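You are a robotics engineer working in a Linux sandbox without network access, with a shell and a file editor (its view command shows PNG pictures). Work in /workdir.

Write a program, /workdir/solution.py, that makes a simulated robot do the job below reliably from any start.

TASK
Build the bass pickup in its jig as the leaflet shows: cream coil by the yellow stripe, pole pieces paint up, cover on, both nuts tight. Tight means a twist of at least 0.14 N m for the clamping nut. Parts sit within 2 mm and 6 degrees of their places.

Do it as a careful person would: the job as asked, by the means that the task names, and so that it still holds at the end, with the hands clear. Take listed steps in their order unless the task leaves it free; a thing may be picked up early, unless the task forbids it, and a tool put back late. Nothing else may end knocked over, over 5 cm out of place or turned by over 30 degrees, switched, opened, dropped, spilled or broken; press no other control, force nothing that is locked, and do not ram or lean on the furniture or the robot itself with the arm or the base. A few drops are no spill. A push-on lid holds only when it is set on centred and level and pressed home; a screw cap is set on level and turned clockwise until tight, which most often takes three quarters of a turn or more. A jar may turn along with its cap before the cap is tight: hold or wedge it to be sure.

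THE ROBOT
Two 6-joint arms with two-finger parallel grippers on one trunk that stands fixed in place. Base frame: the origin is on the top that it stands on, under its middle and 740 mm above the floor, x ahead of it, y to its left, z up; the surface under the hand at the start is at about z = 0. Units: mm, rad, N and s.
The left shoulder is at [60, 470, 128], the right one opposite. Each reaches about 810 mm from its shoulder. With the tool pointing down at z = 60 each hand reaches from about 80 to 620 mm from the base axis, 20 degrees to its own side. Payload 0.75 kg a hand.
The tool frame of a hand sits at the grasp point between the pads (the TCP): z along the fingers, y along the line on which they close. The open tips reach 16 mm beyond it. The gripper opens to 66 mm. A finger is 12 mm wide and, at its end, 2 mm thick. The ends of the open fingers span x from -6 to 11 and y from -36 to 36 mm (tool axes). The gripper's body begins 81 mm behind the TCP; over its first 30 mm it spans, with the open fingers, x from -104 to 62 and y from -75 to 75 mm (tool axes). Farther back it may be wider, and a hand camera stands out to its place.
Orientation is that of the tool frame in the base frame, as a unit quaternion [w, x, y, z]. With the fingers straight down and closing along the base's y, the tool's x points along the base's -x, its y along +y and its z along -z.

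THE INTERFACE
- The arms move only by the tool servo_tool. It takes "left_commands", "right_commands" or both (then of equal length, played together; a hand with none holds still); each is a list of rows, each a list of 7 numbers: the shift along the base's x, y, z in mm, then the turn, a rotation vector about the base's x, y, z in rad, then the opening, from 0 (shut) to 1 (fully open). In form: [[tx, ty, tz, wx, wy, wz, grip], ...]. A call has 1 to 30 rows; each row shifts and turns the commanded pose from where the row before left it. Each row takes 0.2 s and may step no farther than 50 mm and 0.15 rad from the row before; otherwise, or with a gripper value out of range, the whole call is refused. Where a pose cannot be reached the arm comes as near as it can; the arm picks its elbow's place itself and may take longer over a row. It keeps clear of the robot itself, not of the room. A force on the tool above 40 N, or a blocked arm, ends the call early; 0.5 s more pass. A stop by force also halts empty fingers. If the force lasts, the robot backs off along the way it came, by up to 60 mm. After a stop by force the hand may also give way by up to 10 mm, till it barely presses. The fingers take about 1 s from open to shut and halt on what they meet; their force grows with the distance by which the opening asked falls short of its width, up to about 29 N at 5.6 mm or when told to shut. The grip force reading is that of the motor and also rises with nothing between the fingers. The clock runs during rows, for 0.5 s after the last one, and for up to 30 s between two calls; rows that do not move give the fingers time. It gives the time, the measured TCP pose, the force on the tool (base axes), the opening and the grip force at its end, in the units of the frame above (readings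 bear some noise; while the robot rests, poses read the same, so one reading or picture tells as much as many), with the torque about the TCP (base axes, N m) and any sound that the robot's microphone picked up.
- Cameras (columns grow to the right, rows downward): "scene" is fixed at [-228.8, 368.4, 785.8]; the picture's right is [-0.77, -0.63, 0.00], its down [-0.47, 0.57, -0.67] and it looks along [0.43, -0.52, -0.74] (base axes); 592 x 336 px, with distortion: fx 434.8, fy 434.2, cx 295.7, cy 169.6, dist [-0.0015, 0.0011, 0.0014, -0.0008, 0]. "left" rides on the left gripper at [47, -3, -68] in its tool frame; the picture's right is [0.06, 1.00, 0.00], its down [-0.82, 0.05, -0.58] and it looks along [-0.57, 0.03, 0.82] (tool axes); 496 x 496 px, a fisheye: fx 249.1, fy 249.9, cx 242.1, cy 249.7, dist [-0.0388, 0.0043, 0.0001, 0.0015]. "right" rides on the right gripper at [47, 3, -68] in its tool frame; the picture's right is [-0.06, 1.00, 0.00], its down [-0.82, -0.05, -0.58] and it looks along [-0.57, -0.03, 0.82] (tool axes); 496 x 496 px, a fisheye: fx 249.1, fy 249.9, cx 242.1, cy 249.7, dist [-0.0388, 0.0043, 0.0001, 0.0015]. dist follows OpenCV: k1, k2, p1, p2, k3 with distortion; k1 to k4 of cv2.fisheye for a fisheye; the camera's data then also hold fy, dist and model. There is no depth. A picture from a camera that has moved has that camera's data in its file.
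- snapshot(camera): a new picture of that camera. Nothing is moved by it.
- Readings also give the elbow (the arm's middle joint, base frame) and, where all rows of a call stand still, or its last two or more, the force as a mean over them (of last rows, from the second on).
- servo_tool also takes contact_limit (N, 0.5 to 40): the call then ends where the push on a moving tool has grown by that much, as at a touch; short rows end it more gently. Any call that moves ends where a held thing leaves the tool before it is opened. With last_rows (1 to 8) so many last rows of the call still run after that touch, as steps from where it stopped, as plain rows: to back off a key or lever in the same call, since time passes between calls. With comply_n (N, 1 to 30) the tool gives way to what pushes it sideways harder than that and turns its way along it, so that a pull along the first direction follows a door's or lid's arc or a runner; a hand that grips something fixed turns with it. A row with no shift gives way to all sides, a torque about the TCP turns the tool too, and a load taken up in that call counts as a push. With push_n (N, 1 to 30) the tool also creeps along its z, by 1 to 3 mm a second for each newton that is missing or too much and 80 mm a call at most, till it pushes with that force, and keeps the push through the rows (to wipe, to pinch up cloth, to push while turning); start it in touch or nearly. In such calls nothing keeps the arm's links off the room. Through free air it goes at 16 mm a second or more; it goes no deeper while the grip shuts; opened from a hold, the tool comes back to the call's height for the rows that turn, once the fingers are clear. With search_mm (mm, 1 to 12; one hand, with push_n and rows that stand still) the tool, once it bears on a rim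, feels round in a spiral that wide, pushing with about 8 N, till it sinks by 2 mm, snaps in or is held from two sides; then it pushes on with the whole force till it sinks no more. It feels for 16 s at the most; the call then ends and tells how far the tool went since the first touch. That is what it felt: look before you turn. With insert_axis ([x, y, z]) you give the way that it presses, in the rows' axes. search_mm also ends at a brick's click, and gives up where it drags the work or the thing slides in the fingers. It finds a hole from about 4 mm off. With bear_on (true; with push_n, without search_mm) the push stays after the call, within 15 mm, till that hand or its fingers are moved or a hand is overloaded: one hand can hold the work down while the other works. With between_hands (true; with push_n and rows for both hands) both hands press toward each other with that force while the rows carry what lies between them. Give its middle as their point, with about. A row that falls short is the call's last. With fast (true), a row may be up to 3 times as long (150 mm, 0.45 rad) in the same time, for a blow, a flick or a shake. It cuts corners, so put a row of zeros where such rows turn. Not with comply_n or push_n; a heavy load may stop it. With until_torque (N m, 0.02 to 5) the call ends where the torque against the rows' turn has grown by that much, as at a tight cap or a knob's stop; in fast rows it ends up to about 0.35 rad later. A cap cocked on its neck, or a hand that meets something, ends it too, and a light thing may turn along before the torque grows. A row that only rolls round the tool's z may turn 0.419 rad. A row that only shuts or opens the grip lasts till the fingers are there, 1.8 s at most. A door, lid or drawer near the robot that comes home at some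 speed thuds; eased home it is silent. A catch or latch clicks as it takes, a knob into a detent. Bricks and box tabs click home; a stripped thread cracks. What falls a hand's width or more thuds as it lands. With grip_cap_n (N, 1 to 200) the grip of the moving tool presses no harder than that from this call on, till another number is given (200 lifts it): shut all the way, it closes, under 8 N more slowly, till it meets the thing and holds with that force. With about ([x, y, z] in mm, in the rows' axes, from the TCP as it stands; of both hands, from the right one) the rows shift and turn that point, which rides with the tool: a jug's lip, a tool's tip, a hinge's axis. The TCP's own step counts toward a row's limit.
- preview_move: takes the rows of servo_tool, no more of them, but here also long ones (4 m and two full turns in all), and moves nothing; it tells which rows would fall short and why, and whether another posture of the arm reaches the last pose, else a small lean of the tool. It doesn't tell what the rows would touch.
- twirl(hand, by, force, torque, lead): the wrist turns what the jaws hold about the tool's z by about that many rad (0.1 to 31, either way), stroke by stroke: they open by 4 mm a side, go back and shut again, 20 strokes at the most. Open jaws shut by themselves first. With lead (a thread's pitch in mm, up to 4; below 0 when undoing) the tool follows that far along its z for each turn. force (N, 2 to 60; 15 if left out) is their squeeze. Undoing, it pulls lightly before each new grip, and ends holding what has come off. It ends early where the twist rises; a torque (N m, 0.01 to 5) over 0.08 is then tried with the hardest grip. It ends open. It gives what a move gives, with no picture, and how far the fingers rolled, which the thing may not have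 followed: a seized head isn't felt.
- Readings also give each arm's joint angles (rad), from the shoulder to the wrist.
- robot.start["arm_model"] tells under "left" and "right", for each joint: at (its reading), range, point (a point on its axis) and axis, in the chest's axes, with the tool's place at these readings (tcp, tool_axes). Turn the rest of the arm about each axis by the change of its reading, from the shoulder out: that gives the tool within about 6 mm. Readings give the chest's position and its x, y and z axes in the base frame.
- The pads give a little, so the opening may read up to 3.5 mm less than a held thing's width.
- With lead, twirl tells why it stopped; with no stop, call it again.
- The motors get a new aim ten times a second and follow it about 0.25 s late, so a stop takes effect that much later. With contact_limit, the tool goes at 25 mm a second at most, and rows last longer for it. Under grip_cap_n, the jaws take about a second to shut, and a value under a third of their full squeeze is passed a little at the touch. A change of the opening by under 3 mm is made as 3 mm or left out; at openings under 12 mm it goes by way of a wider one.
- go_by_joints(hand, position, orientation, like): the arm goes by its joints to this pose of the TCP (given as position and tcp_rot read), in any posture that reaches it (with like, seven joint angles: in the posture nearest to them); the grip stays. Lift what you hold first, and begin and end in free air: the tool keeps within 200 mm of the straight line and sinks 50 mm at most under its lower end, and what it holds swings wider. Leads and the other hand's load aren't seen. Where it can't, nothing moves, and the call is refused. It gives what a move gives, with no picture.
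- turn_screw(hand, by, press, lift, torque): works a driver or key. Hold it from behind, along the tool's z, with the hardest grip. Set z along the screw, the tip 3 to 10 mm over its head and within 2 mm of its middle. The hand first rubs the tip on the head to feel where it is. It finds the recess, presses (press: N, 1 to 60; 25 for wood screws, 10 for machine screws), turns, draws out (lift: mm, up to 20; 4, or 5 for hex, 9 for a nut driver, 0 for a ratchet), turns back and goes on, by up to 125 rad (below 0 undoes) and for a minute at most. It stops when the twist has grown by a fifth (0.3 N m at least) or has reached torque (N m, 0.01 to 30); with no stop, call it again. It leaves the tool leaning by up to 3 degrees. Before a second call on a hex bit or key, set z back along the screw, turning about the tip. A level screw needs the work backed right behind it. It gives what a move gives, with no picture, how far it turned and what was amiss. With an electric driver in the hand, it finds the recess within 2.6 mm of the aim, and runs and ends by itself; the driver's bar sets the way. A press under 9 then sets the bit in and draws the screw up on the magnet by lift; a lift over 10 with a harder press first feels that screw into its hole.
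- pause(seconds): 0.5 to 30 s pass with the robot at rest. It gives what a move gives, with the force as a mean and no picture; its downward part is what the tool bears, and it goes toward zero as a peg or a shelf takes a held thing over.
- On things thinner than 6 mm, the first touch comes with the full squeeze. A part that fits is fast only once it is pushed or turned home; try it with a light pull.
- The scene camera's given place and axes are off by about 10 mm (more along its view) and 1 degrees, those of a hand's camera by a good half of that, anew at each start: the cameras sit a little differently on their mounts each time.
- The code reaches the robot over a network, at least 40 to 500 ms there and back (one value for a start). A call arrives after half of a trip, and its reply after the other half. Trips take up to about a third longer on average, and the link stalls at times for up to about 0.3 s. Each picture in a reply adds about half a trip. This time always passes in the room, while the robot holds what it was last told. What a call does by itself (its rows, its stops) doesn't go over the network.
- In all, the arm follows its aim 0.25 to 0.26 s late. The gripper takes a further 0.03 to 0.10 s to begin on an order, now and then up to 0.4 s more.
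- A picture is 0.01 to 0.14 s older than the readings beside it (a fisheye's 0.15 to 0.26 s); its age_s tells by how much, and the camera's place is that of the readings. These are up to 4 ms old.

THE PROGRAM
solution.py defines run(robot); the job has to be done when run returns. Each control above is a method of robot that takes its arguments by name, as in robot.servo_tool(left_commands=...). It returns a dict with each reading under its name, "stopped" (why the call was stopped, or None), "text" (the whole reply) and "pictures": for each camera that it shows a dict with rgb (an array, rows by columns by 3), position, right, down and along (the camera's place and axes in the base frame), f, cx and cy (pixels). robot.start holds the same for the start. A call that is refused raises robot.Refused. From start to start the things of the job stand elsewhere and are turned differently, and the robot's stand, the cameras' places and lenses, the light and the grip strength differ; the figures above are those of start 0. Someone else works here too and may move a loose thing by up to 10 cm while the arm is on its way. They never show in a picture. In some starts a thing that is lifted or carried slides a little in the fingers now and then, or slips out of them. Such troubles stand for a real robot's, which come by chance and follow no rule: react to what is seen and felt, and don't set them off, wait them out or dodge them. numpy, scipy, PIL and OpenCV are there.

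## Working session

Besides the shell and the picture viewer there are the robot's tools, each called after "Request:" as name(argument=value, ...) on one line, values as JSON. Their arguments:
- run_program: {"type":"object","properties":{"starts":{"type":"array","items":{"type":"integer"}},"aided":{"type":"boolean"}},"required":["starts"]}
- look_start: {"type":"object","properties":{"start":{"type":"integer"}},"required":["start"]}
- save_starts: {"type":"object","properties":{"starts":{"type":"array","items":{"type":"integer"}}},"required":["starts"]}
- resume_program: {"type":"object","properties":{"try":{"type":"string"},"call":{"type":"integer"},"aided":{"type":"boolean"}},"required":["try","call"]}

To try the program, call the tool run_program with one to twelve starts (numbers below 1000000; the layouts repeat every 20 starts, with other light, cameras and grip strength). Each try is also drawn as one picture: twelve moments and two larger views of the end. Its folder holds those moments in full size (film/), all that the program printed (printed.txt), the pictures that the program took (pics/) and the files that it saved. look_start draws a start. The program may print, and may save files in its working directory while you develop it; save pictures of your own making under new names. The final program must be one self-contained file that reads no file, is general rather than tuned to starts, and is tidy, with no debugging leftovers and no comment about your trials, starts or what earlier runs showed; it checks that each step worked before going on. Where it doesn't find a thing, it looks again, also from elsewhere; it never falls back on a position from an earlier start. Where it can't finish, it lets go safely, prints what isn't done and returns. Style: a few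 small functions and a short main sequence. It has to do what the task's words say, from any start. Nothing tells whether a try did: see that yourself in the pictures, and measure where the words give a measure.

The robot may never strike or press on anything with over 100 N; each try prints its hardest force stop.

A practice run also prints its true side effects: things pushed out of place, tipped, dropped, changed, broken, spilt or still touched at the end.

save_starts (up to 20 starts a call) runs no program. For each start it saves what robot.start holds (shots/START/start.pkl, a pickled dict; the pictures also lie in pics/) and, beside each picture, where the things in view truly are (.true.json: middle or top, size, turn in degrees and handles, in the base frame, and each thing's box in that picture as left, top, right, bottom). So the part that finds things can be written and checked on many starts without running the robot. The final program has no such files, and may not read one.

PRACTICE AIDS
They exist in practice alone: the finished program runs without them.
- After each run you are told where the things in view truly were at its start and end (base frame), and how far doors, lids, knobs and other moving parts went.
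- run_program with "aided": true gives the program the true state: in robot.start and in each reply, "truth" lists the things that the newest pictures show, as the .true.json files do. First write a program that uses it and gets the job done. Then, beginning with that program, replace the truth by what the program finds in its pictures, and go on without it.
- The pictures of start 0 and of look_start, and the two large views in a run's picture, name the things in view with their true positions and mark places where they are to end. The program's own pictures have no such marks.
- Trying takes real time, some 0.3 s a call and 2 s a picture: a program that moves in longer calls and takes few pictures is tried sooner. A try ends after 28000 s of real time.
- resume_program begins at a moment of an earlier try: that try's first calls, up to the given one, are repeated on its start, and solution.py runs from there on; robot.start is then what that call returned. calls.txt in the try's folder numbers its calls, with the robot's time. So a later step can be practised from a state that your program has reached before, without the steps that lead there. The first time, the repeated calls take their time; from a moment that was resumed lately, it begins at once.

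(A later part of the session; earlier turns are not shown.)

```bash
cd /workdir && cat src/a_geometry.py src/b_arm.py
```

```text
import collections
import contextlib
import functools
import itertools

import cv2
import numpy as np
from scipy.optimize import least_squares
from scipy.spatial.transform import Rotation

# ------------------------------------------------------------------ geometry

X, Y, Z = np.eye(3)


def unit(v):
    v = np.asarray(v, float)
    return v / (np.linalg.norm(v, axis=-1, keepdims=True) + 1e-12)


def pose(rotation=np.eye(3), place=(0, 0, 0)):
    T = np.eye(4)
    T[:3, :3], T[:3, 3] = rotation, place
    return T


def shift(x=0.0, y=0.0, z=0.0):
    return pose(place=(x, y, z))


def turn(axis, degrees):
    return pose(cv2.Rodrigues(axis * np.radians(degrees))[0])


def inv(T):
    return pose(T[:3, :3].T, -T[:3, :3].T @ T[:3, 3])


def apply(T, points):
    return np.asarray(points, float) @ T[:3, :3].T + T[:3, 3]


def motion(step):
    """The pose for a shift (mm) and a rotation vector (rad)."""
    return pose(cv2.Rodrigues(np.array(step[3:], float))[0], step[:3])


def between(A, B):
    """The shift and rotation vector, in the outer frame, that take pose A to pose B."""
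    return np.r_[B[:3, 3] - A[:3, 3], Rotation.from_matrix(B[:3, :3] @ A[:3, :3].T).as_rotvec()]


def displaced(T, step):
    """T after a shift and a turn, both in the outer frame."""
    return pose(motion(step)[:3, :3] @ T[:3, :3], T[:3, 3] + step[:3])


def axes_pose(axes, place):
    return pose(Rotation.from_matrix(np.transpose(axes)).as_matrix(), place)


def heading(v):
    return np.degrees(np.arctan2(v[1], v[0]))


DOWN = pose(np.diag([-1.0, 1.0, -1.0]))


def levelled(T, z):
    """T laid flat at the height z."""
    return shift(*T[:2, 3], z) @ turn(Z, heading(T[:3, 0]))


# ---------------------------------------------------------------------- arms


JOINTS = [0, 1, 3, 4, 5, 6]
FULL_OPENING = 66.0
ROW_GRID = np.repeat([0.1, np.radians(0.01)], 3)  # the robot rounds a row's numbers to these
# How far (degrees) a joint's command has to lead it to move it backward or forward.
SLACK = np.radians([[-0.12, -0.17, -0.70, -0.10, -0.25, -0.10], [0.12, 0.60, -0.10, 0.10, 0.20, 0.10]])
SHOULDER_SLACK_PER_MM, SLACK_RANGE = np.radians([-0.005, -0.0015]), np.radians([0.3, 0.5, 0.5, 0.3, 0.3, 0.3])


class Trouble(Exception):
    """A step did not work out."""


class Arm:
    """One arm: its kinematics, their calibration, and moves that allow for the joints' friction."""

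    def __init__(self, robot, hand):
        self.robot, self.hand = robot, hand
        model, chest = robot.start["arm_model"][hand], np.array(robot.start["chest position"])
        self.axes = unit(np.array(model["axis"])[JOINTS])
        self.points = np.array(model["point"])[JOINTS] + chest
        self.zero, self.range = np.array(model["at"])[JOINTS], np.array(model["range"])[JOINTS]
        self.flange = axes_pose(model["tool_axes"], model["tcp"] + chest)
        self.side = np.sign(self.points[0, 1])
        self.clockwise = np.eye(6)[5] * np.sign(self.axes[5] @ self.flange[:3, 2])
        self.errors = np.zeros(13)  # six joint offsets, the shoulder's sag, the camera's mount
        self.slack = SLACK.copy()
        self.opening, self.held = FULL_OPENING, None
        self.load = self.taken = self.source = None  # the held thing's pose: in the fingers now, when taken, and on the table
        self.read(robot.start)
        self.command = self.chain(self.q)[0]
        self.nominal_mount = inv(self.command) @ camera_pose(robot.start["pictures"][hand])

    def chain(self, q):
        """The tool pose, its Jacobian and the joints' places at these joint angles."""
        T, axes, points = np.eye(4), [], []
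        for axis, point, angle in zip(self.axes, self.points, q - self.zero):
            axes.append(T[:3, :3] @ axis)
            points.append(apply(T, point))
            rotation = cv2.Rodrigues(axis * angle)[0]
            T = T @ pose(rotation, point - rotation @ point)
        T = T @ self.flange
        return T, np.vstack([np.cross(axes, T[:3, 3] - points).T, np.transpose(axes)]), np.array(points)

    def reach(self, q):
        return np.linalg.norm(self.chain(q)[2][4, :2] - self.points[0, :2])

    def true_pose(self, q, errors=None):
        errors = self.errors if errors is None else errors
        sag = np.eye(6)[1] * errors[6] * (self.reach(q) - 450) / 200
        return self.chain(q + errors[:6] + sag)[0]

    def mount(self, errors=None):
        return motion((self.errors if errors is None else errors)[7:]) @ self.nominal_mount

    @property
    def tool(self):
        return self.true_pose(self.q)

    @property
    def roll(self):
        return self.q @ self.clockwise

    def solve(self, T, q):
        """The joint readings, near q, that truly put the tool at T; None if there are none."""
        for _ in range(25):
            miss = between(self.true_pose(q), T)
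            if np.abs(miss * [1, 1, 1, 200, 200, 200]).max() < 0.02:
                inside = (q > self.range[:, 0] + 0.08) & (q < self.range[:, 1] - 0.08)
                return q if inside.all() and q[2] > 0.3 and q[4] > 0.25 else None
            step = np.linalg.lstsq(self.chain(q + self.errors[:6])[1], miss, rcond=None)[0]
            q = q + step * min(1, 0.5 / np.abs(step).max())
        return None

    def nearby(self, T):
        """The joint readings for a pose close by."""
        q = self.solve(T, self.q)
        if q is None:
            raise Trouble("a pose is out of reach")
        return q

    def posture(self, T):
        """The joint readings of the usual elbow-up posture for T, or None."""
        wrist = apply(T, [0, 0, -200]) - self.points[0]
        bearing = np.arctan2(wrist[1], wrist[0])
        now = self.chain(self.zero)[2][4] - self.points[0]
        q = np.array([self.zero[0] + self.axes[0, 2] * (bearing - np.arctan2(now[1], now[0])), 0.4, 1.3, 0, 1.4, 0])
        roll = between(self.chain(q)[0], T)[3:] @ self.chain(q)[1][3:, 5]
        for q[5] in (roll, roll - np.sign(roll) * 2 * np.pi):
            found = self.solve(T, q.copy())
            if found is not None:
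                return found
        return None

    def read(self, reply):
        """Take the joint angles that agree best with a reply's joint and pose readings."""
        hand = self.hand
        seen = pose(Rotation.from_quat(np.roll(reply[hand + "_tcp_rot"], -1)).as_matrix(), reply[hand + "_position"])
        q = np.array(reply[hand + "_joint angles"])[JOINTS]
        T, J, _ = self.chain(q)
        weight = 1 / np.array([0.1] * 3 + [0.001] * 3)
        self.q = q + np.linalg.lstsq(np.vstack([J * weight[:, None], np.eye(6) / 0.0007]),
                                     np.r_[between(T, seen) * weight, np.zeros(6)], rcond=None)[0]
        self.width, self.reply = reply[hand + "_gripper_width"], reply

    def gap(self):
        """How far each joint's command leads it."""
        T, J, _ = self.chain(self.q)
        gap = np.linalg.solve(J, between(T, self.command))
        return gap + np.linalg.solve(J, between(self.chain(self.q + gap)[0], self.command))

    def leads(self, q):
        leads = self.slack.copy()
        leads[:, 1] += SHOULDER_SLACK_PER_MM * self.reach(q)
        return leads

    def anchor(self):
        """Set the robot's commanded pose to a known one that holds the arm where it is, if the robot agrees."""
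        T = self.chain(self.q + self.leads(self.q).mean(0))[0]
        place, quaternion = T[:3, 3].round(1), np.roll(Rotation.from_matrix(T[:3, :3]).as_quat(), 1)
        with contextlib.suppress(self.robot.Refused):
            self.read(self.robot.go_by_joints(hand=self.hand, position=place.tolist(), orientation=quaternion.tolist(),
                                              like=list(self.reply[self.hand + "_joint angles"])))
            self.command = pose(T[:3, :3], place)

    def send(self, commands, rest=2, **options):
        """Play commanded joint angles as rows. Gives why the robot stopped early, or None."""
        rows, grip = [], self.opening / FULL_OPENING
        for q in commands:
            T = self.chain(q)[0]
            step = between(self.command, T)
            count = int(np.ceil(max(np.linalg.norm(step[:3]) / 45, np.linalg.norm(step[3:]) / 0.14, 1e-6)))
            for left in range(count, 0, -1):
                step = np.round(between(self.command, T) / left / ROW_GRID) * ROW_GRID
                rows.append([*step.tolist(), grip])
                self.command = displaced(self.command, step)
        rows += [[0.0] * 6 + [grip]] * rest
        for first in range(0, len(rows), 30):
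            self.read(self.robot.servo_tool(**{self.hand + "_commands": rows[first:first + 30]}, **options))
            short = [key for key in self.reply if "out of reach" in key]
            if self.reply["stopped"] or short:
                why = self.reply["stopped"] or short[0]
                log("STOP", self.hand, self.tool[:3, 3], self.reply["stopped"] or [line for line in self.reply["text"].split("\n") if "reach" in line])
                self.command = self.chain(self.q)[0]
                self.anchor()
                return why
        return None

    def follow(self, path, rest=2, **options):
        """Move through joint angles, each joint led by as much as its friction takes."""
        q, gap, commands = self.q, self.gap(), []
        for goal in path:
            back, forward = self.leads(goal)
            lead = back + (forward - back) * np.clip(0.5 + (goal - q) / np.radians(0.3), 0, 1)
            if np.abs(lead - gap).max() > np.radians(0.3):
                commands.append(q + 0.85 * lead + 0.15 * gap)
            commands.append(goal + lead)
            q, gap = goal, lead
        return self.send(commands, rest, **options)

    def settle(self, T, within=0.3, tries=6):
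        """Bring the tool to T through free air, learning the leads as it goes. Gives the miss (mm)."""
        for _ in range(tries):
            goal, miss = self.nearby(T), between(self.tool, T)
            if np.linalg.norm(miss[:3]) < within and np.linalg.norm(miss[3:]) < within * 0.02:
                break
            share = np.clip(0.5 + (goal - self.q) / np.radians(0.3), 0, 1)
            why = self.follow([goal], rest=3)
            if why is None:
                learned = self.slack + 0.3 * np.array([1 - share, share]) * np.clip(goal - self.q, -0.01, 0.01)
                self.slack = np.clip(learned, SLACK - SLACK_RANGE, SLACK + SLACK_RANGE)
            elif "out of reach" not in why:
                raise Trouble(why)
        return np.linalg.norm(between(self.tool, T)[:3])

    def move(self, T, rest=2):
        """Go straight to a pose close by."""
        path = self.line(self.q, self.nearby(T))
        why = "a pose is out of reach" if path is None else self.follow(path, rest)
        if why:
            raise Trouble(why)

    def set_jaws(self, opening):
        self.opening = opening
        self.send([], rest=1)
        self.send([], rest=2)

    def line(self, start, end):
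        """Joint angles along the tool's straight line from one posture to another, or None."""
        a, b = self.true_pose(start)[:3, 3], self.true_pose(end)[:3, 3]
        count = int(max(np.linalg.norm(b - a) / 30, np.abs(end - start).max() / 0.13)) + 1
        path = []
        for share in np.linspace(0, 1, count + 1)[1:]:
            q = start + share * (end - start)
            path.append(self.solve(pose(self.true_pose(q)[:3, :3], a + share * (b - a)), q))
            if path[-1] is None:
                return None
        return path
```

```bash
cd /workdir && cat src/f_bench.py src/g_plans.py src/i_main.py
```

```text
# ------------------------------------------------------- the bench as a whole

SURVEY = [(200, 380, 190, 0), (160, 230, 190, -100), (170, 230, 190, 170), (190, 230, 190, 0), (190, 60, 190, 0)]
FAR_SURVEY = [(330, 130, 170, 20), (350, 300, 170, -20)]
HUBS = [(200, 220), (100, 220), (0, 220), (240, 300)]  # roomy places for rolling the wrist
JIG_VIEWS = [(30, 110, 0, 0), (60, 110, -90, 0), (20, 110, -45, 15), (20, 110, 80, -15), (30, 120, 20, -20)]


class Bench:
    """Both arms and what is known of the things on the table."""

    def __init__(self, robot):
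        self.robot, self.arms = robot, [Arm(robot, hand) for hand in ("left", "right")]
        self.bodies, self.ground, self.things, self.jig = robot_bodies(self.arms), Ground(), [], None
        self.working, self.mishaps = self.arms[0], []  # the arm in use; tool poses at which this step went wrong
        self.studs = {}  # for the y in the jig of each stud with a loose nut: the arm that put it on, and where that arm found it

    def look(self, arm):
        return View(arm, self.robot.snapshot(camera=arm.hand)["pictures"][arm.hand])

    def margins(self, T, width, things=()):
        """The gripper's distance at T from the table and each obstacle, in units of the least that feels safe."""
        points = gripper_points(width)
        safe, points = 2 + 0.1 * (16 - points[:, 2]), apply(T, points)
        near = [(thing.shape, thing.pose) for thing in things if np.linalg.norm(thing.pose[:3, 3] - T[:3, 3]) < 300]
        gaps = [points[:, 2], self.ground.room(points)] + [shape.distance(apply(inv(place), points))
                                                           for shape, place in self.bodies + near]
        return (np.array(gaps) / safe).min(1)

    def lowest(self, arm, T):
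        """The height of the lowest point of the gripper and its load."""
        load = [] if arm.held is None else [apply(arm.load, arm.held.shape.corners)]
        return apply(T, np.vstack([gripper_points(arm.opening)] + load))[:, 2].min()

    def above(self, arm, T, extra=0):
        """T, raised till the gripper and its load pass over everything on the table."""
        floor = max([STUD_TOP] + [thing.top for thing in self.things if thing is not arm.held]) + 14 + extra
        return shift(z=max(floor - self.lowest(arm, T), 0)) @ T

    def routes(self, arm, goal):
        """Ways to the goal posture as lists of postures: up, across and down, the low and direct ones first."""
        for extra in (0, 25, 60):
            over = [arm.solve(self.above(arm, arm.true_pose(q), extra), q) for q in (arm.q, goal)]
            if any(q is None for q in over):
                continue
            yield [*over, goal]
            for x, y in HUBS:
                hub = arm.posture(shift(x, arm.side * y, max(arm.true_pose(q)[2, 3] for q in over)) @ DOWN)
                if hub is not None:
                    yield [over[0], *(np.where(arm.clockwise, q, hub) for q in over), over[1], goal]

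    def travel(self, arm, T):
        """Take the tool, and what it holds, to T by a way that keeps clear of everything."""
        goal, best = arm.posture(T), (0.3, None)
        for route in self.routes(arm, goal) if goal is not None else ():
            legs = [arm.line(a, b) for a, b in zip([arm.q] + route, route)]
            if any(leg is None for leg in legs):
                continue
            across = [arm.true_pose(q) for leg in legs[1:-1] for q in leg][:-1]
            room = min([min(self.margins(P, arm.opening)[1:].min(), 4 - (self.above(arm, P) - P)[2, 3] / 2) for P in across], default=4)
            best = max(best, (room, legs), key=lambda option: option[0])
            if room > 2:
                break
        if best[1] is None:
            raise Trouble("no clear way leads to a pose")
        for leg in best[1]:
            why = np.abs(leg[-1] - arm.q).max() > 0.012 and arm.follow(leg, rest=1)
            if why:
                raise Trouble(why)

    def park(self, arm):
        self.travel(arm, shift(230, arm.side * 400, 220) @ DOWN)

    def use(self, arm):
        """Make this arm ready for work, and get the other one out of its way."""
        self.working, other = arm, self.arms[1 - self.arms.index(arm)]
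        if other.side * other.tool[1, 3] < 380 or other.tool[2, 3] < 190:
            self.park(other)
        arm.anchor()

    def nearest(self, point):
        return min(self.arms, key=lambda arm: np.linalg.norm(point - arm.points[0]))

    def safe(self, arm, T):
        return self.margins(T, arm.opening, self.things).min() > 1.5 and arm.posture(T) is not None

    def views(self, arm, poses):
        """Pictures from as many of the tool poses as can be reached safely."""
        self.use(arm)
        views = []
        for T in poses:
            if self.safe(arm, T):
                self.travel(arm, T)
                arm.send([], rest=3)
                views.append(self.look(arm))
        return views

    def survey(self, arm, stations, twist=0):
        return self.views(arm, [shift(x, arm.side * y, z) @ turn(Z, arm.side * angle + twist) @ DOWN for x, y, z, angle in stations])

    def take_stock(self, views, middle=np.zeros(3), radius=np.inf):
        """Replace what is known of the loose things round a point with what these views show."""
        def away(thing):
            return np.linalg.norm((thing.middle - middle)[:2])

        masks = {view: colour_masks(view) for view in views}
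        self.things = [thing for thing in self.things if thing.done or away(thing) > radius]
        for kind in ("rack", "plate", "cover", "cream", "black"):
            if not any(thing.kind == kind for thing in self.things):
                self.things += spot_flat(views, masks, kind, self.ground, self.things)
        flat = [thing for thing in self.things if thing.name not in ROUND]
        for thing in flat:
            thing.done |= thing.name == "rack"
        self.ground.add(views, masks, flat)
        for kind in COUNTS:
            known = [thing.pose for thing in self.things if thing.kind == kind]
            self.things += [thing for thing in spot_small(views, masks, kind, self.ground, flat, known) if away(thing) < radius + 80]

    def inspect(self, point, radius):
        """Look at a place from all sides, as close by as is safe, and take stock there."""
        arm = self.nearest(point)
        arm.opening, poses = FULL_OPENING, []
        for angle in (-80, 0, 80, 160):
            options = []
            for share in (0, 0.2, 0.4, 0.6):
                x, y = point[:2] + share * ([230, arm.side * 230] - point[:2])
                away = [x, y] - arm.points[0, :2]
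                options.append(shift(x, y, 75 + 0.4 * radius + 60 * share) @ turn(Z, heading(away)) @ shift(-10)
                               @ turn(Y, -np.clip((np.linalg.norm(away) - 480) / 4, 0, 30)) @ turn(Z, angle) @ DOWN)
            poses += [T for T in options if self.safe(arm, T)][:1]
        if poses:
            self.take_stock(self.views(arm, poses), point, radius)

    def search(self, twist):
        """Look over the whole table again."""
        self.take_stock([view for arm in self.arms for view in self.survey(arm, SURVEY + FAR_SURVEY, twist)])

    def explore(self):
        """Find the jig, calibrate both arms on it and take stock of the parts."""
        for arm in self.arms:
            arm.anchor()
            arm.move(shift(230, *arm.tool[1:3, 3]) @ DOWN)
        views, sights = [], []
        for arm in self.arms:
            own = self.survey(arm, SURVEY)
            sights.append(max((sight_fingers(view) for view in own[-3:]), key=lambda sight: sight.fit.count))
            arm.errors[7:] = between(np.eye(4), inv(arm.nominal_mount @ sights[-1].fit.pose))
            for twist in (None, 40, -40):
                own += [] if twist is None else self.survey(arm, SURVEY, twist)
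                seen = self.sight_jig(own)
                if seen:
                    break
            else:
                raise Trouble("the jig is nowhere to be seen")
            best = max(seen, key=lambda sight: sight.fit.count)
            self.jig = Thing("jig", levelled(best.view.camera @ best.fit.pose, 0))
            x, y = self.jig.pose[:2, 3]
            close = self.views(arm, [shift(x, y + arm.side * side, z) @ turn(Z, arm.side * angle) @ turn(Y, -lean) @ DOWN
                                     for side, z, angle, lean in JIG_VIEWS])
            sights += seen + self.sight_jig(close)
            views += own + close
        calibrate(self.arms, self.jig, sights)
        for view in views:
            view.update()
        self.ground.add(views, {view: colour_masks(view) for view in views}, [self.jig])
        views += [view for arm in self.arms[::-1] for view in self.survey(arm, FAR_SURVEY)]
        for view in views:
            mask = colour_masks(view)["any"]
            sights += [Sight(view, name, view.fit(SHAPES[name], sight.fit.pose, FREE, (2,))) for name in ("rack", "plate", "cover")
                       for sight in sight_flat(view, name, mask, [8, 8, 3, 0.02, 0.02, 0.2]) if sight.fit.score > 0.82]
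        calibrate(self.arms, self.jig, sights)
        for view in views:
            view.update()
        self.jig.done, self.things = True, [self.jig]
        self.take_stock(views)
        for plate in [thing for thing in self.things if thing.name == "plate"]:
            self.things.append(Thing("stand", levelled(plate.pose, 0)))
            self.things[-1].done = True

    @staticmethod
    def sight_jig(views):
        for view in views:
            view.update()
        return [sight for view in views for sight in sight_flat(view, "jig", colour_masks(view)["teal"], FREE)]


# ------------------------------------------------------------- choosing grips

SPARE = (15, 12, 7)  # by how much the fingers open wider than a thing, as there is room
LET_GO, PAD_MIDDLE = 7, 3
DETOUR = 20  # the cost of setting a part down and taking it anew
# How high over a flat thing's underside the fingertips go, each with a cost, and how far what it rests on may hold them up.
TIP_HEIGHTS = {"plate": {-4: 0, -2: 15}, "cover": {7: 0, 13: 8}, "coil": {3: 0, 7: 8}, ON_EDGE: {10: 0}}
GIVE = {"plate": 3.2}
# For each angle between the tool and a round thing's axis: the height of the grip and how far the tips go past it.
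ROUND_GRIPS = {"pole": {0: (17, 3.5), 10: (17, 3), 20: (17, 2.5), 30: (17, 2), 40: (10, 0.3), 70: (10, 2), 90: (11, 3), 110: (11, 2), 135: (11, 0.3)},
               "nut": {0: (25, 5), 15: (25, 4), 45: (25, 4), 70: (25, 5), 90: (25, 6), 110: (24, 5), 135: (22, 4)}}

Move = collections.namedtuple("Move", "cost arm grip source target")
NO_MOVE = Move(np.inf, None, None, None, None)


def fingertips(depth=0):
    """The tool pointing down, the middle of its fingertips so far below the origin."""
    return DOWN @ shift(-PAD_MIDDLE, 0, depth - 16)


def grips(name, angles):
    """Tool poses in a thing's frame at these angles to its axis, each with a cost for leaning and for being off centre."""
    if name not in ROUND:
        return [(cost + (lean / 10) ** 2 + abs(along) / 2, shift(0, along, height + abs(lean) / 12) @ turn(X, lean) @ turn(Z, 90) @ fingertips())
                for height, cost in TIP_HEIGHTS[name].items() for lean in (0, 15, -15, 22, -22, 30, -30) for along in (0, 20, -20)]
    across = [((angle / 10) ** 2 if angle < 35 else 2 * (angle in (70, 110)), shift(z=height) @ turn(Y, -angle) @ turn(Z, flip) @ fingertips(depth))
              for angle, (height, depth) in ROUND_GRIPS[name].items() if angles[0] <= angle <= angles[1] for flip in (0, 180)[:1 + (angle > 0)]]
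    end_to_end = [(8 + abs(lean) / 5, shift(z=SHAPES[name].size[2] / 2) @ turn(Z, lean) @ turn(Y, -90) @ turn(Z, flip) @ fingertips(2))
                  for flip in (90, 270) for lean in (0, 20, -20)]
    return across + end_to_end * (angles[1] >= 90)


def span(thing, grip):
    """A thing's width between the fingers."""
    return np.ptp(apply(inv(grip), thing.shape.corners)[:, 1])


def opening_for(thing, grip, spare=SPARE[-1]):
    return min(span(thing, grip) + spare, FULL_OPENING)


def spun(thing, place, angles):
    """A thing's pose turned about the vertical through its middle."""
    middle = apply(place, thing.shape.size * Z / 2)
    return [shift(*middle) @ turn(Z, angle) @ shift(*-middle) @ place for angle in angles]


def alike(thing, place):
    """The poses that can't be told from this one."""
    angles = (0, 180) if thing.name not in ROUND else range(0, 360, 15) if abs(place[2, 2]) > 0.7 else (0,)
    return [place @ turn(Z, angle) for angle in angles]


def easiest(bench, arm, thing, places, grip):
    """Of these places of a thing, the one at which the grip is least awkward, with its cost."""
    others, best = [other for other in bench.things if other is not thing], (np.inf, None)
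    reaches = [np.linalg.norm(apply(place @ grip, -200 * Z)[:2] - arm.points[0, :2]) for place in places]
    for place, reach in zip(places, reaches):
        far = (max(reach - 490, 0) / 20) ** 2 + (max(230 - reach, 0) / 20) ** 2
        if reach > 600 or far > best[0]:
            continue
        margins = bench.margins(shift(z=GIVE.get(thing.name, 0)) @ place @ grip, opening_for(thing, grip), others)
        cost = far + np.sum(np.maximum(3 - margins[1:], 0) ** 2) + (1 + (place @ grip)[0, 0]) / 10
        cost += 10 * sum(np.linalg.norm(between(place @ grip, T) / [15, 15, 200, 0.4, 0.4, 0.6]) < 1 for T in bench.mishaps)
        q = arm.posture(place @ grip) if margins[0] > 0 and margins[1:].min() > 0.4 and cost < best[0] else None
        if q is not None:
            cost += np.sum(np.square([max(0.6 - q[4], 0) * 6, max(abs(q[5]) - 2.5, 0) * 3, q[5] / 4]))
            best = min(best, (cost, place), key=lambda option: option[0])
    return best


def best_move(bench, thing, sources, targets, angles):
    """The least awkward way to take a thing at one of the sources and put it at one of the targets."""
    best = NO_MOVE
    for cost, grip in sorted(grips(thing.name, angles), key=lambda option: option[0]):
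        for arm in bench.arms if cost < best.cost else ():
            taking, source = easiest(bench, arm, thing, sources, grip)
            if cost + taking < best.cost:
                putting, target = easiest(bench, arm, thing, targets, grip)
                best = min(best, Move(cost + taking + putting, arm, grip, source, target), key=lambda move: move.cost)
    return best


def free_spots(bench, thing, near):
    """Places on the table with room for a thing, those closest to near first."""
    spots = np.array([(x, y, 5.0) for x in range(130, 420, 40) for y in range(-320, 321, 40)])
    obstacles = bench.bodies + [(other.shape, other.pose) for other in bench.things if other is not thing]
    room = np.min([bench.ground.room(spots) - 20] + [shape.distance(apply(inv(place), spots)) for shape, place in obstacles], 0)
    spots = spots[room > thing.shape.size.max() / 2 + 25]
    return [shift(x, y) for x, y, _ in sorted(spots, key=lambda spot: np.linalg.norm(spot - near))]


def next_move(bench, thing, seat):
    """A part's move into its seat, or else to a free spot and an attitude from which it gets there more easily."""
    sources, seats, seating = alike(thing, thing.pose), alike(thing, seat), (0, 0 if thing.name == "nut" else 30)
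    spots = free_spots(bench, thing, (seat[:3, 3] + thing.middle) / 2)[:24]
    if thing.name == ON_EDGE:
        tipping = [T for spot in spots[:6] for T in spun(thing, spot @ shift(z=4.3) @ turn(Y, 46), range(0, 360, 30))]
        return best_move(bench, thing, sources, tipping, seating)
    best = best_move(bench, thing, sources, seats, seating) if thing.upright else NO_MOVE
    righting = (0, 30) if thing.upright or thing.name not in ROUND else (35, 50)
    to_stand, to_lie = (best_move(bench, thing, sources, sources, angles).cost / 2 for angles in (righting, (60, 135)))
    for spot in spots:
        if DETOUR + min(to_stand, to_lie) >= best.cost:
            break
        standing = spun(thing, spot, range(0, 360, 15))
        onward = DETOUR + best_move(bench, thing, standing, seats, seating).cost
        if onward + to_stand < best.cost:
            first = best_move(bench, thing, sources, standing, righting)
            best = min(best, first._replace(cost=first.cost + onward), key=lambda move: move.cost)
        if onward + to_lie + DETOUR < best.cost and thing.name in ROUND and not thing.upright:
            second = best_move(bench, thing, spun(thing, spot @ lying(thing.name, 0), range(0, 360, 30)), standing, righting)
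            first = best_move(bench, thing, sources, [second.source], (60, 135)) if second.arm else second
            best = min(best, first._replace(cost=first.cost + second.cost + onward + DETOUR), key=lambda move: move.cost)
    return best


# ------------------------------------------------------------- the whole job

SLANTS = (0, 40, -40, 80, -80, 20, -20)  # how the cameras are turned for searching after each mishap in a row (degrees)


def open_jobs(bench):
    """What is still to do, in the leaflet's order. The nuts are tightened once both are on."""
    def built(step):
        return any(thing.done and Thing(step.kind, bench.jig.pose @ step.seat).same(thing) for thing in bench.things)

    steps = make_steps()
    return ([(build, step) for step in steps if not built(step)]
            + [(tighten, step) for step in steps[:-3:-1] if not built(step) or step.seat[1, 3] in bench.studs])


def title(action, step):
    return f"{'tighten' if action is tighten else 'fit'} a {step.kind} {KINDS.get(step.kind, '')}".strip()


def recover(bench, step):
    """After a mishap: empty the hand and look round the spot; everywhere, if the part is missing or mishaps go on."""
    unload(bench, bench.working)
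    bench.inspect(bench.working.tool[:3, 3], 130)
    if len(bench.mishaps) > 3 or sum(thing.kind == step.kind for thing in bench.things) < COUNTS.get(step.kind, 1):
        bench.search(SLANTS[len(bench.mishaps) - 1])


def attempt(bench, action, step):
    """Try one job, and keep count of the mishaps in a row."""
    try:
        if bench.mishaps:
            recover(bench, step)
        action(bench, step)
        bench.mishaps = []
    except Trouble as trouble:
        print(f"Mishap on trying to {title(action, step)}:", trouble)
        log("TROUBLE", trouble)
        bench.mishaps.append(bench.working.tool)


def assemble(bench):
    """Work through the jobs till all are done or one of them keeps failing."""
    for _ in range(80):
        if open_jobs(bench) and len(bench.mishaps) <= len(SLANTS):
            attempt(bench, *open_jobs(bench)[0])


def withdraw(bench):
    """Let go of whatever is held and take both hands away from the work."""
    for action in (lambda: holding(bench.working) and unload(bench, bench.working), lambda: let_go(bench, bench.working),
                   lambda: bench.park(bench.working)):
        try:
            action()
        except Trouble as trouble:
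            print("While withdrawing:", trouble)


def run(robot):
    bench = Bench(robot)
    try:
        bench.explore()
        assemble(bench)
    except Trouble as trouble:
        print("Could not begin:", trouble)
    withdraw(bench)
    if open_jobs(bench):
        print("Not done:", ", ".join(title(*job) for job in open_jobs(bench)))
```

```bash
cd /workdir && cat src/h_handling.py
```

```text
# -------------------------------------------------------- taking and putting

# How far a thing's pose may be off (mm, rad; in its own frame) in the fingers, and once built in.
IN_HAND = {"flat": [0.3, 4, 4, 0.1, 0.003, 0.004], "pole": [3, 0.03, 0.05, 0.002, 0.004, 0.001], "nut": [3, 0.03, 1.5, 0.002, 0.02, 0.001]}
SHOULDER, WRIST = np.eye(6)[1], np.array([0, 0, 0, 1, 1, 0])
DIP, SUNK, BLOCKED = 4.0, -2.5, -0.7  # how far a part is led past its entry; the heights read when it is in, and when on the rim
HEAD = 21.7  # the width of a nut's head in the fingers
THREAD_TOP, TURNING_HEIGHT = 38.0, 69.5  # where a nut's foot meets the thread; where the fingertips just clear the cover
SNUG, TIGHT = 0.15, 0.22  # twists (N m): the one asked for, and that one with the wrist's own friction on top
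NIP, LOOSE = 1.0, 25  # a hard stroke, and a turn that leaves a nut well short of the cover (rad)
SEATED = [[0.7, 0.7, 3, 0.03, 0.03, 0.02], [0.5, 0.5, 3, 0.004, 0.004, 0.001]]
JIG_PLAY, BUILT_IN, SETTLED = [5, 5, 0.7, 0.004, 0.004, 0.03], [1, 1, 0.1, 0.002, 0.002, 0.02], [2, 2, 1, 0.004, 0.004, 0.02]


def refit(bench, view, thing, start, play, reaches=(8, 5, 3, 2, 2)):
    """Fit a thing near start, in the base frame, minding what else stands in the view."""
    to_camera, held = inv(view.camera), view.arm.held
    if held is not None:
        held.pose = view.tool @ view.arm.load
    others = [(other.shape, to_camera @ other.pose) for other in bench.things
              if not thing.same(other) and np.linalg.norm(other.middle - thing.middle) < 130]
    fit = view.fit(thing.shape, to_camera @ start, play, reaches, others)
    return fit._replace(pose=view.camera @ fit.pose)


def track(bench, arm, thing):
    """Make sure that a loose thing still is where it was, and correct its pose."""
    view = bench.look(arm)
    masks = colour_masks(view)

    def filled(fit):
        return (overlap(view, masks, thing.kind, fit.pose) or 0) if thing.name in ROUND else fit.count / len(thing.shape.points)

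    starts = [shift(x, y) @ thing.pose for x, y in ((0, 0), (4, 0), (-4, 0), (0, 4), (0, -4))]
    fits = [refit(bench, view, thing, start, play_of(thing.name, start)) for start in starts]
    fit = max(fits, key=lambda fit: fit.score + filled(fit))
    log("track", thing.kind, fit, thing.pose)
    log("   filled", filled(fit))
    if fit.score + filled(fit) < (1.2 if thing.upright and thing.name != "pole" else 1):
        raise Trouble(f"the {thing.name} is no longer where it was")
    thing.pose = fit.pose


def take(bench, thing, plan):
    """Grip a loose thing as planned."""
    arm, thing.pose = plan.arm, plan.source
    bench.use(arm)
    others = [other for other in bench.things if other is not thing]
    arm.opening = max((opening_for(thing, plan.grip, spare) for spare in SPARE),
                      key=lambda opening: min(bench.margins(thing.pose @ plan.grip, opening, others)[1:].min(), 1.5))
    bench.travel(arm, bench.above(arm, thing.pose @ plan.grip))
    arm.send([], rest=2)
    track(bench, arm, thing)
    tips = apply(thing.pose @ plan.grip, finger_slices(arm.opening, 1, 2)[0])[:, 2].min()
    arm.settle(shift(z=thing.top + 4 - tips) @ thing.pose @ plan.grip, within=1, tries=3)
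    track(bench, arm, thing)
    if arm.settle(thing.pose @ plan.grip, within=0.5, tries=4) > 2.5 + GIVE.get(thing.name, 0):
        raise Trouble(f"the fingers did not get down round the {thing.name}")
    arm.set_jaws(0)
    if abs(arm.width + 1.3 - span(thing, plan.grip)) > 2:
        raise Trouble(f"the fingers missed the {thing.name}")
    arm.held, arm.load = thing, squared(inv(arm.tool) @ thing.pose, inv(plan.grip))
    arm.taken, arm.source = arm.load, thing.pose


def squared(load, planned):
    """A pose in the tool frame, centred and lined up as the pads do it."""
    step = between(planned, load) * [1, 0, 1, 0, 1, 0]
    return shift(*step[:3]) @ pose(motion(step)[:3, :3] @ planned[:3, :3], planned[:3, 3])


def holding(arm):
    return arm.held is not None and arm.width > span(arm.held, inv(arm.taken)) - 4.5


def measure_load(view):
    """Measure how the thing lies in the fingers, where it may have slid. Gives whether that is clear enough to go on."""
    arm, usable = view.arm, view.usable
    thing = arm.held
    if not holding(arm):
        raise Trouble(f"the {thing.name} slipped out of the fingers")
    view.usable = view.rim if thing.name == "pole" else usable
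    slides, tilts = (0,) if thing.name == "pole" else (0, 4, 8), (0,) if thing.name in ROUND else (0, -5, 5)
    starts = [inv(arm.mount()) @ arm.taken @ shift(z=-slide) @ turn(X, tilt) for slide in slides for tilt in tilts]
    fit = max((view.fit(thing.shape, start, IN_HAND.get(thing.name, IN_HAND["flat"])) for start in starts), key=lambda fit: fit.score)
    view.usable, clear = usable, fit.score > {"pole": 0.3, "nut": 0.55}.get(thing.name, 0.4)
    log("load", thing.kind, fit, inv(arm.mount()) @ arm.taken)
    arm.load = arm.mount() @ fit.pose if clear else arm.taken
    return clear or thing.name == "pole"


def look_with_load(bench, arm):
    view = bench.look(arm)
    if not measure_load(view):
        raise Trouble(f"the {arm.held.name} has shifted in the fingers")
    return view


def let_go(bench, arm):
    """Open the fingers a little and rise clear."""
    if arm.held is not None:
        arm.held.pose = arm.tool @ arm.load
    arm.held = None
    arm.set_jaws(min(max(arm.width + 1 + LET_GO, 16), FULL_OPENING))
    if abs(arm.tool[2, 1]) > 0.3:
        arm.move(arm.tool @ shift(z=-20))
    arm.move(bench.above(arm, arm.tool), rest=4)


def lower(arm, T, floor):
    """Sink toward T in short steps, till the tool is at most floor above it or is held up. Gives its height over T."""
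    aim = height = (arm.tool - T)[2, 3]
    while aim > floor and height - aim < 3.5:
        aim = max(aim - 5.5, floor)
        arm.move(shift(z=aim) @ T, rest=3)
        height = (arm.tool - T)[2, 3]
        log("  lower", round(aim, 1), (arm.tool - T)[:3, 3])
    return height


def put_down(bench, arm, target):
    """Set the held thing on the table."""
    bench.travel(arm, bench.above(arm, target @ inv(arm.load)))
    arm.send([], rest=2)
    measure_load(bench.look(arm))
    arm.settle(shift(z=5) @ target @ inv(arm.load), within=1, tries=3)
    lower(arm, target @ inv(arm.load), -4)
    arm.send([arm.q + arm.leads(arm.q).mean(0)])
    thing = arm.held
    let_go(bench, arm)
    thing.pose = shift(*(thing.pose - target)[:2, 3]) @ target


def unload(bench, arm):
    """Rise clear, and set down what the hand still holds the way it lay before."""
    if not holding(arm):
        bench.things = [thing for thing in bench.things if thing is not arm.held]
        arm.held = None
        return let_go(bench, arm)
    thing, corners = arm.held, apply(arm.source, arm.held.shape.corners)
    rest = shift(*-corners.mean(0)[:2], -corners[:, 2].min()) @ arm.source
    places = [T for spot in free_spots(bench, thing, arm.tool[:3, 3])[:10] for T in spun(thing, spot @ rest, range(0, 360, 45))]
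    place = easiest(bench, arm, thing, places, inv(arm.taken))[1]
    put_down(bench, arm, arm.source if place is None or thing.name == "plate" else place)


def drag(bench, thing):
    """Draw a thing that the fingers can't get round into the open, pressing on its top with their shut tips."""
    arm, others = bench.nearest(thing.middle), [other for other in bench.things if other is not thing]
    points = apply(thing.pose, np.vstack([thing.shape.points, thing.shape.corners]))

    def room(way):
        gaps = [shape.distance(apply(inv(place), points + share * way)).min() for share in (0.3, 0.6, 1)
                for shape, place in bench.bodies + [(other.shape, other.pose) for other in others]]
        return np.minimum(gaps, 30).sum() + min(bench.ground.room(points + way).min(), 100)

    way = max(35 * circle(16), key=room)
    thick = thing.shape.size[2] if thing.upright else thing.shape.size[0]
    top = apply(thing.pose, thick * Z) if thing.upright else [*apply(thing.pose, 0.8 * thing.shape.size * Z)[:2], thing.top]
    way[2] = np.clip(level(others, top + way) + thick - top[2], -10, 0)
    poses = [shift(*top) @ turn(Z, angle) @ turn(Y, lean) @ fingertips() for lean in (0, 20, -20) for angle in range(0, 360, 45)]
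    T = max(poses, key=lambda T: min((arm.posture(P) is not None) * min(bench.margins(P, 0, others)[1:].min(), 3)
                                     for P in (T, shift(*way) @ T)))
    if bench.margins(T, 0, others)[1:].min() < 0.4:
        raise Trouble(f"the {thing.name} lies where the hand can't get at it")
    bench.use(arm)
    arm.opening = 0
    bench.travel(arm, bench.above(arm, T))
    arm.settle(shift(z=5) @ T, within=1, tries=3)
    for share in (0, 0.33, 0.67, 1):
        arm.move(shift(*share * way - DIP * Z) @ T)
    arm.move(bench.above(arm, arm.tool))


def swung(arm, q, z):
    """The posture q with the shoulder alone turned to put the tool at the height z."""
    return q + SHOULDER * (z - arm.true_pose(q)[2, 3]) / arm.chain(q)[1][2, 1]


def line_up(arm, T):
    """Hover so that the shoulder's arc, the arm's steadiest move, leads down through T."""
    hover = arm.true_pose(swung(arm, arm.nearby(T), T[2, 3] + 3.5))
    for count in range(8):
        miss = (arm.true_pose(swung(arm, arm.q, T[2, 3])) - T)[:2, 3]
        if np.linalg.norm(miss) < 0.25 + 0.05 * count and abs((arm.tool - hover)[2, 3]) < 2:
            break
        arm.settle(hover, within=0, tries=1)
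    log("  lined up", count, miss, (arm.tool - T)[2, 3])


def dip(arm, T, stirs):
    """Swing down a little past T, where a part meets its opening, and stir it there till it sinks. Gives its height over T."""
    leads = arm.leads(arm.q)
    command = swung(arm, arm.q, T[2, 3] - DIP) + np.where(SHOULDER, leads[1], leads.mean(0))
    arm.send([command], rest=3)
    log("  dip", (arm.tool - T)[:3, 3], np.array(arm.reply[arm.hand + "_ft_force"]))
    sideways = np.linalg.pinv(arm.chain(arm.q)[1][:2] * WRIST)
    for radius in 1.5 + 0.7 * np.arange(stirs):
        if (arm.tool - T)[2, 3] < SUNK:
            break
        arm.send([command + sideways @ (radius * way[:2]) for way in circle(9)], rest=2)
        log("  stir", radius, (arm.tool - T)[:3, 3], np.array(arm.reply[arm.hand + "_ft_force"]))
    return (arm.tool - T)[2, 3]


def wind(arm, angle, height=None, **options):
    """Roll the wrist alone, clockwise, the shoulder bearing down toward a height if one is given. Gives why it stopped, or None."""
    leads = arm.leads(arm.q)
    command = arm.q + leads.mean(0) if height is None else swung(arm, arm.q, height) + np.where(SHOULDER, leads[1], leads.mean(0))
    return arm.send([command + arm.clockwise * part for part in np.linspace(0, angle, int(abs(angle) / 0.135) + 2)[1:]], **options)


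def roll_span(bench, arm):
    """The least and the greatest roll that the wrist reaches from here with the gripper clear of the surroundings."""
    ends = []
    for way in BOTH:
        q, step = arm.q, 0.2 * way * arm.clockwise
        while way * (q @ arm.clockwise) < 2.6 and bench.margins(arm.true_pose(q + step), arm.opening)[1:].min() > 1:
            q = q + step
        ends.append(q @ arm.clockwise)
    return ends


def twist(arm):
    return arm.reply[arm.hand + "_ft_torque"][2]


def grip_head(arm, axis, roll, offset=0):
    """Open the fingers, roll the wrist to this angle and grip the nut's head afresh, its axis at offset along the tool's x."""
    def upright():
        return shift(*axis) @ turn(Z, heading(-arm.tool[:3, 0])) @ DOWN @ shift(-offset)

    for offset in offset + np.array([0, 1.5, 3]):
        arm.set_jaws(HEAD + 10)
        arm.settle(upright(), within=3, tries=2)
        wind(arm, roll - arm.roll)
        arm.settle(upright(), within=0.8, tries=3)
        arm.set_jaws(0)
        if abs(arm.width - HEAD) < 2.5:
            return
        log("  regrip", arm.width, arm.tool[:3, 3] - axis)
    raise Trouble("the nut is not on its stud")


def nip_up(arm):
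    """Turn on in small steps past a whole flat of the head, so that the nut takes all the twist that the pads can give.

    Gives the greatest twist read (N m)."""
    start, leads, twists = arm.tool @ shift(PAD_MIDDLE), arm.leads(arm.q).mean(0), [0]
    for angle in np.linspace(0, np.degrees(NIP), 9)[1:]:
        if arm.send([arm.nearby(start @ turn(Z, angle) @ shift(-PAD_MIDDLE)) + leads]):
            break
        twists.append(twist(arm))
        drift = (arm.tool @ shift(PAD_MIDDLE) - start)[:3, 3]
        log("    ", twists[-1], drift, arm.width)
        if twists[-1] > 2 * SNUG or np.linalg.norm(drift) > 3.5 or arm.tool[2, 3] < TURNING_HEIGHT - 2.5:
            break
    log("  nip", np.array(twists), arm.tool[:3, 3], arm.width)
    return max(twists)


def run_down(bench, arm, stud, most, raised=0):
    """Turn a nut down its stud, stroke by stroke, by about so many rad. Gives whether it met resistance before that."""
    (first, last), turned, stopped = roll_span(bench, arm), 0, False
    if last - first < NIP:
        raise Trouble("there is no room for turning the nut")
    while turned < most and not stopped:
        grip_head(arm, [*stud[:2], TURNING_HEIGHT + raised * (turned < 14)], first)
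        while arm.roll < last - 0.2 and not stopped:
            stopped = wind(arm, min(last - arm.roll, 1.6), TURNING_HEIGHT, until_torque=0.08) or twist(arm) > SNUG
        turned += arm.roll - first
        log("  stroke", round(turned, 1), arm.tool[:3, 3], twist(arm), arm.width, bool(stopped), arm.reply[arm.hand + "_ft_force"])
    return bool(stopped)


def tighten(bench, step):
    """Turn a nut on till it is tight."""
    (arm, stud), peaks = bench.studs[step.seat[1, 3]], [0]
    bench.use(arm)
    arm.opening = HEAD + 10
    poses = [shift(*stud[:2], TURNING_HEIGHT) @ turn(Z, angle) @ DOWN for angle in range(0, 360, 30)]
    T = max(poses, key=lambda T: (arm.posture(T) is not None, bench.margins(T, arm.opening)[1:].min()))
    bench.travel(arm, bench.above(arm, T))
    arm.settle(T, within=1, tries=3)
    last = roll_span(bench, arm)[1]
    while len(peaks) < 12 and (peaks[-1] >= SNUG or run_down(bench, arm, stud, 45)):
        grip_head(arm, [*stud[:2], TURNING_HEIGHT + 0.7], min(arm.roll, last - NIP), PAD_MIDDLE)
        peaks.append(nip_up(arm))
        if sum(peak >= TIGHT for peak in peaks) >= 2 or min(peaks[-5:]) >= SNUG:
            del bench.studs[step.seat[1, 3]]
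            return let_go(bench, arm)
    raise Trouble("the nut does not get tight")


# ------------------------------------------------------------------ building

Step = collections.namedtuple("Step", "kind seat base entry")


def make_steps():
    """The leaflet's steps: the part, its seat in the jig, what carries it, and how high above its seat it first meets that."""
    deck = BLOCK_TOP + PLATE_TOP
    sides = {"cream": -COIL_X, "black": COIL_X}
    return ([Step("plate", shift(z=BLOCK_TOP), ["jig"], STUD_TOP - BLOCK_TOP)]
            + [Step(coil, shift(x, 0, deck), ["plate"], 7) for coil, x in sides.items()]
            + [Step(paint, shift(sides[coil], y, deck), [coil], COIL_TOP) for paint, coil in (("blue", "black"), ("red", "cream"))
               for y in HOLE_YS]
            + [Step("cover", shift(z=deck), ["jig", "cream", "black"], STUD_TOP - deck)]
            + [Step("nut", shift(0, end * STUD_Y, THREAD_TOP), ["jig"], STUD_TOP - THREAD_TOP) for end in BOTH])


def sight_seat(bench, view, step):
    """How the seat, as this view shows it, lies off the place where it is expected: a list of one, or of none."""
    for guide in [thing for thing in bench.things if thing.done and thing.name in ("jig", "plate", "coil")]:
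        fit = refit(bench, view, guide, guide.pose, JIG_PLAY)
        log("jig", guide.kind, fit, guide.pose)
        if fit.count >= 20 and fit.score >= 0.6:
            break
    else:
        return []
    drift, offsets = fit.pose @ inv(guide.pose), []
    for thing in bench.things:
        if thing is bench.jig and "jig" in step.base:
            offsets.append(between(thing.pose @ step.seat, drift @ thing.pose @ step.seat))
        elif thing.done and thing.kind in step.base:
            fit = refit(bench, view, thing, drift @ thing.pose, BUILT_IN, (4, 3, 2, 2))
            log("base", thing.kind, fit, drift @ thing.pose)
            carried = (fit.pose if fit.score > 0.55 and fit.count > 25 else drift @ thing.pose) @ inv(thing.pose)
            offsets.append(between(bench.jig.pose @ step.seat, carried @ bench.jig.pose @ step.seat))
    return [np.mean(offsets, 0)]


def aim(bench, arm, step, target):
    """Bring the held part right over its seat. Gives the tool pose at which it is seated."""
    wide, offsets = arm.width > 40, []
    for sides in ((82, 68, 50), (-82, -68, -50)) if wide else ((0,),):
        poses = [bench.above(arm, target @ shift(side) @ inv(arm.load)) for side in sides]
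        for T in [T for T in poses if not wide or arm.posture(T) is not None and bench.margins(T, arm.width).min() > 1][:1]:
            bench.travel(arm, T)
            arm.send([], rest=2)
            offsets += sight_seat(bench, look_with_load(bench, arm), step)
    seat = displaced(target, np.mean(offsets or [np.zeros(6)], 0))
    bench.travel(arm, bench.above(arm, seat @ inv(arm.load)))
    arm.settle(shift(z=step.entry + 4) @ seat @ inv(arm.load), within=0.6, tries=2)
    view = look_with_load(bench, arm)
    offsets = offsets if wide else sight_seat(bench, view, step) or offsets
    if not offsets:
        raise Trouble("the jig can't be made out")
    return displaced(target, np.mean(offsets, 0)) @ inv(arm.load)


def insert(bench, arm, step, target):
    """Lower the held part into its seat. Gives where its foot has got to.

    Where it is held up on the rim, the height of that touch tells how far it sticks out, which corrects the next aim.
    A pole that binds in its hole is not drawn back, as it would lift the coil; it drops home when it is let go."""
    for stirs in (1, 2, 3, 4):
        T = aim(bench, arm, step, target)
        line_up(arm, shift(z=step.entry) @ T)
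        height = dip(arm, shift(z=step.entry) @ T, stirs)
        if height < SUNK:
            T[:2, 3] = arm.tool[:2, 3]
            if lower(arm, T, -2.5) < 3.5 or arm.held.name == "pole":
                return apply(T @ arm.load, np.zeros(3))
        else:
            arm.taken = arm.load @ shift(z=BLOCKED - height)
        arm.move(bench.above(arm, arm.tool))
    raise Trouble(f"the {arm.held.name} would not go into its seat")


def choose(bench, step):
    """The part that serves a step best, and its next move."""
    parts = [thing for thing in bench.things if thing.kind == step.kind and not thing.done]
    for group in ([part for part in parts if bench.jig.covers(part.middle, 0)], [part for part in parts if part.upright], parts):
        plans = [(part, next_move(bench, part, bench.jig.pose @ step.seat)) for part in group]
        part, plan = min(plans, key=lambda option: option[1].cost, default=(None, NO_MOVE))
        if plan.arm is not None:
            break
    if part is None:
        raise Trouble(f"no {step.kind} part is in sight")
    return part, plan


def fetch(bench, step):
    """Get a part for this step into a hand, the right way up. Gives the move that seats it."""
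    for _ in range(5):
        part, plan = choose(bench, step)
        if not part.upright or plan.arm is None or bench.jig.covers(part.middle, 0):
            bench.inspect(part.middle, 25)
            part, plan = choose(bench, step)
        if plan.arm is None:
            log("DRAG", step.kind, part.middle, part.pose[:3, 2])
            drag(bench, part)
            bench.inspect(part.middle, 80)
            continue
        log("FETCH", step.kind, plan.arm.hand, round(plan.cost, 1), part.middle, part.pose[:3, 2], "to", plan.target[:3, 3], "lean", round(np.degrees(np.arccos(-(plan.source @ plan.grip)[2, 2]))))
        take(bench, part, plan)
        if bench.jig.covers(plan.target[:3, 3], 0):
            return plan
        put_down(bench, plan.arm, plan.target)
    raise Trouble(f"the {step.kind} part could not be brought into a good position")


def sits(bench, arm, part):
    """Whether the hand's camera shows a part at its pose in the jig."""
    view = bench.look(arm)
    jig = refit(bench, view, bench.jig, bench.jig.pose, JIG_PLAY)
    seat = jig.pose @ inv(bench.jig.pose) @ part.pose
    fit = refit(bench, view, part, seat, SEATED[part.name in ROUND], (5, 3, 2, 2))
    off = np.abs(apply(fit.pose, part.shape.corners) - apply(seat, part.shape.corners)).max(0)
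    log("seated", part.kind, fit, seat)
    log("   off", off, "jig", jig.score, jig.count, overlap(view, colour_masks(view), part.kind, fit.pose) if part.name in ROUND else "")
    if part.name in ROUND:
        return fit.score > 0.5 and (off < [2.5, 2.5, 6]).all() and (overlap(view, colour_masks(view), part.kind, fit.pose) or 0) > 0.5
    return fit.score > 0.65 and (off < [2, 2, 2.8]).all()


def seat_taken(bench, arm, part):
    """Whether a part sits at its pose in the jig, as seen from above and from several sides."""
    bench.use(arm)
    arm.opening = opening_for(part, turn(Z, 90))
    poses = [bench.above(arm, shift(*part.middle) @ turn(Z, angle) @ DOWN) for angle in (0, 60, -60, 120, -120)]
    for T in [T for T in poses if bench.safe(arm, T)][:3]:
        bench.travel(arm, T)
        arm.send([], rest=3)
        if sits(bench, arm, part):
            return True
    return False


def check_coil(bench, arm, step):
    """Make sure that a pole's coil has stayed in its seat. If it hasn't, it and its poles count as loose again."""
    coil = next(thing for thing in bench.things if thing.kind in step.base)
    if refit(bench, bench.look(arm), coil, coil.pose, SETTLED).score < 0.45 and not seat_taken(bench, arm, coil):
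        bench.things = [thing for thing in bench.things if thing.kind not in (coil.kind, step.kind)]
        raise Trouble("the coil has come out of its seat")


def clear_seat(bench, part):
    """Take loose things of other kinds off a part's seat."""
    for thing in [thing for thing in bench.things if not thing.done and thing.kind != part.kind and part.covers(thing.middle, 5)]:
        plan = best_move(bench, thing, alike(thing, thing.pose), [thing.pose], (0, 135))
        if plan.arm is not None:
            take(bench, thing, plan)
            unload(bench, plan.arm)


def build(bench, step):
    """Put one part into its seat, unless it has got there in a try before. Nuts are left loose."""
    part = Thing(step.kind, bench.jig.pose @ step.seat)
    arm, foot = bench.nearest(part.middle), part.pose[:3, 3]
    if not (bench.mishaps and seat_taken(bench, arm, part)):
        clear_seat(bench, part)
        plan = fetch(bench, step)
        arm, carried = plan.arm, plan.arm.held
        foot = insert(bench, arm, step, plan.target)
        if part.name == "nut":
            arm.held, carried.pose = None, part.pose
            run_down(bench, arm, foot, LOOSE, raised=2)
            part.pose = shift(z=-3) @ part.pose
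        let_go(bench, arm)
        bench.things.remove(carried)
        if not (sits(bench, arm, part) or seat_taken(bench, arm, part)):
            raise Trouble(f"the {part.name} does not sit in its place")
    bench.things = [thing for thing in bench.things if not part.same(thing)] + [part]
    part.done = True
    if part.name == "pole":
        check_coil(bench, arm, step)
    if part.name == "nut":
        bench.studs[step.seat[1, 3]] = arm, foot
```

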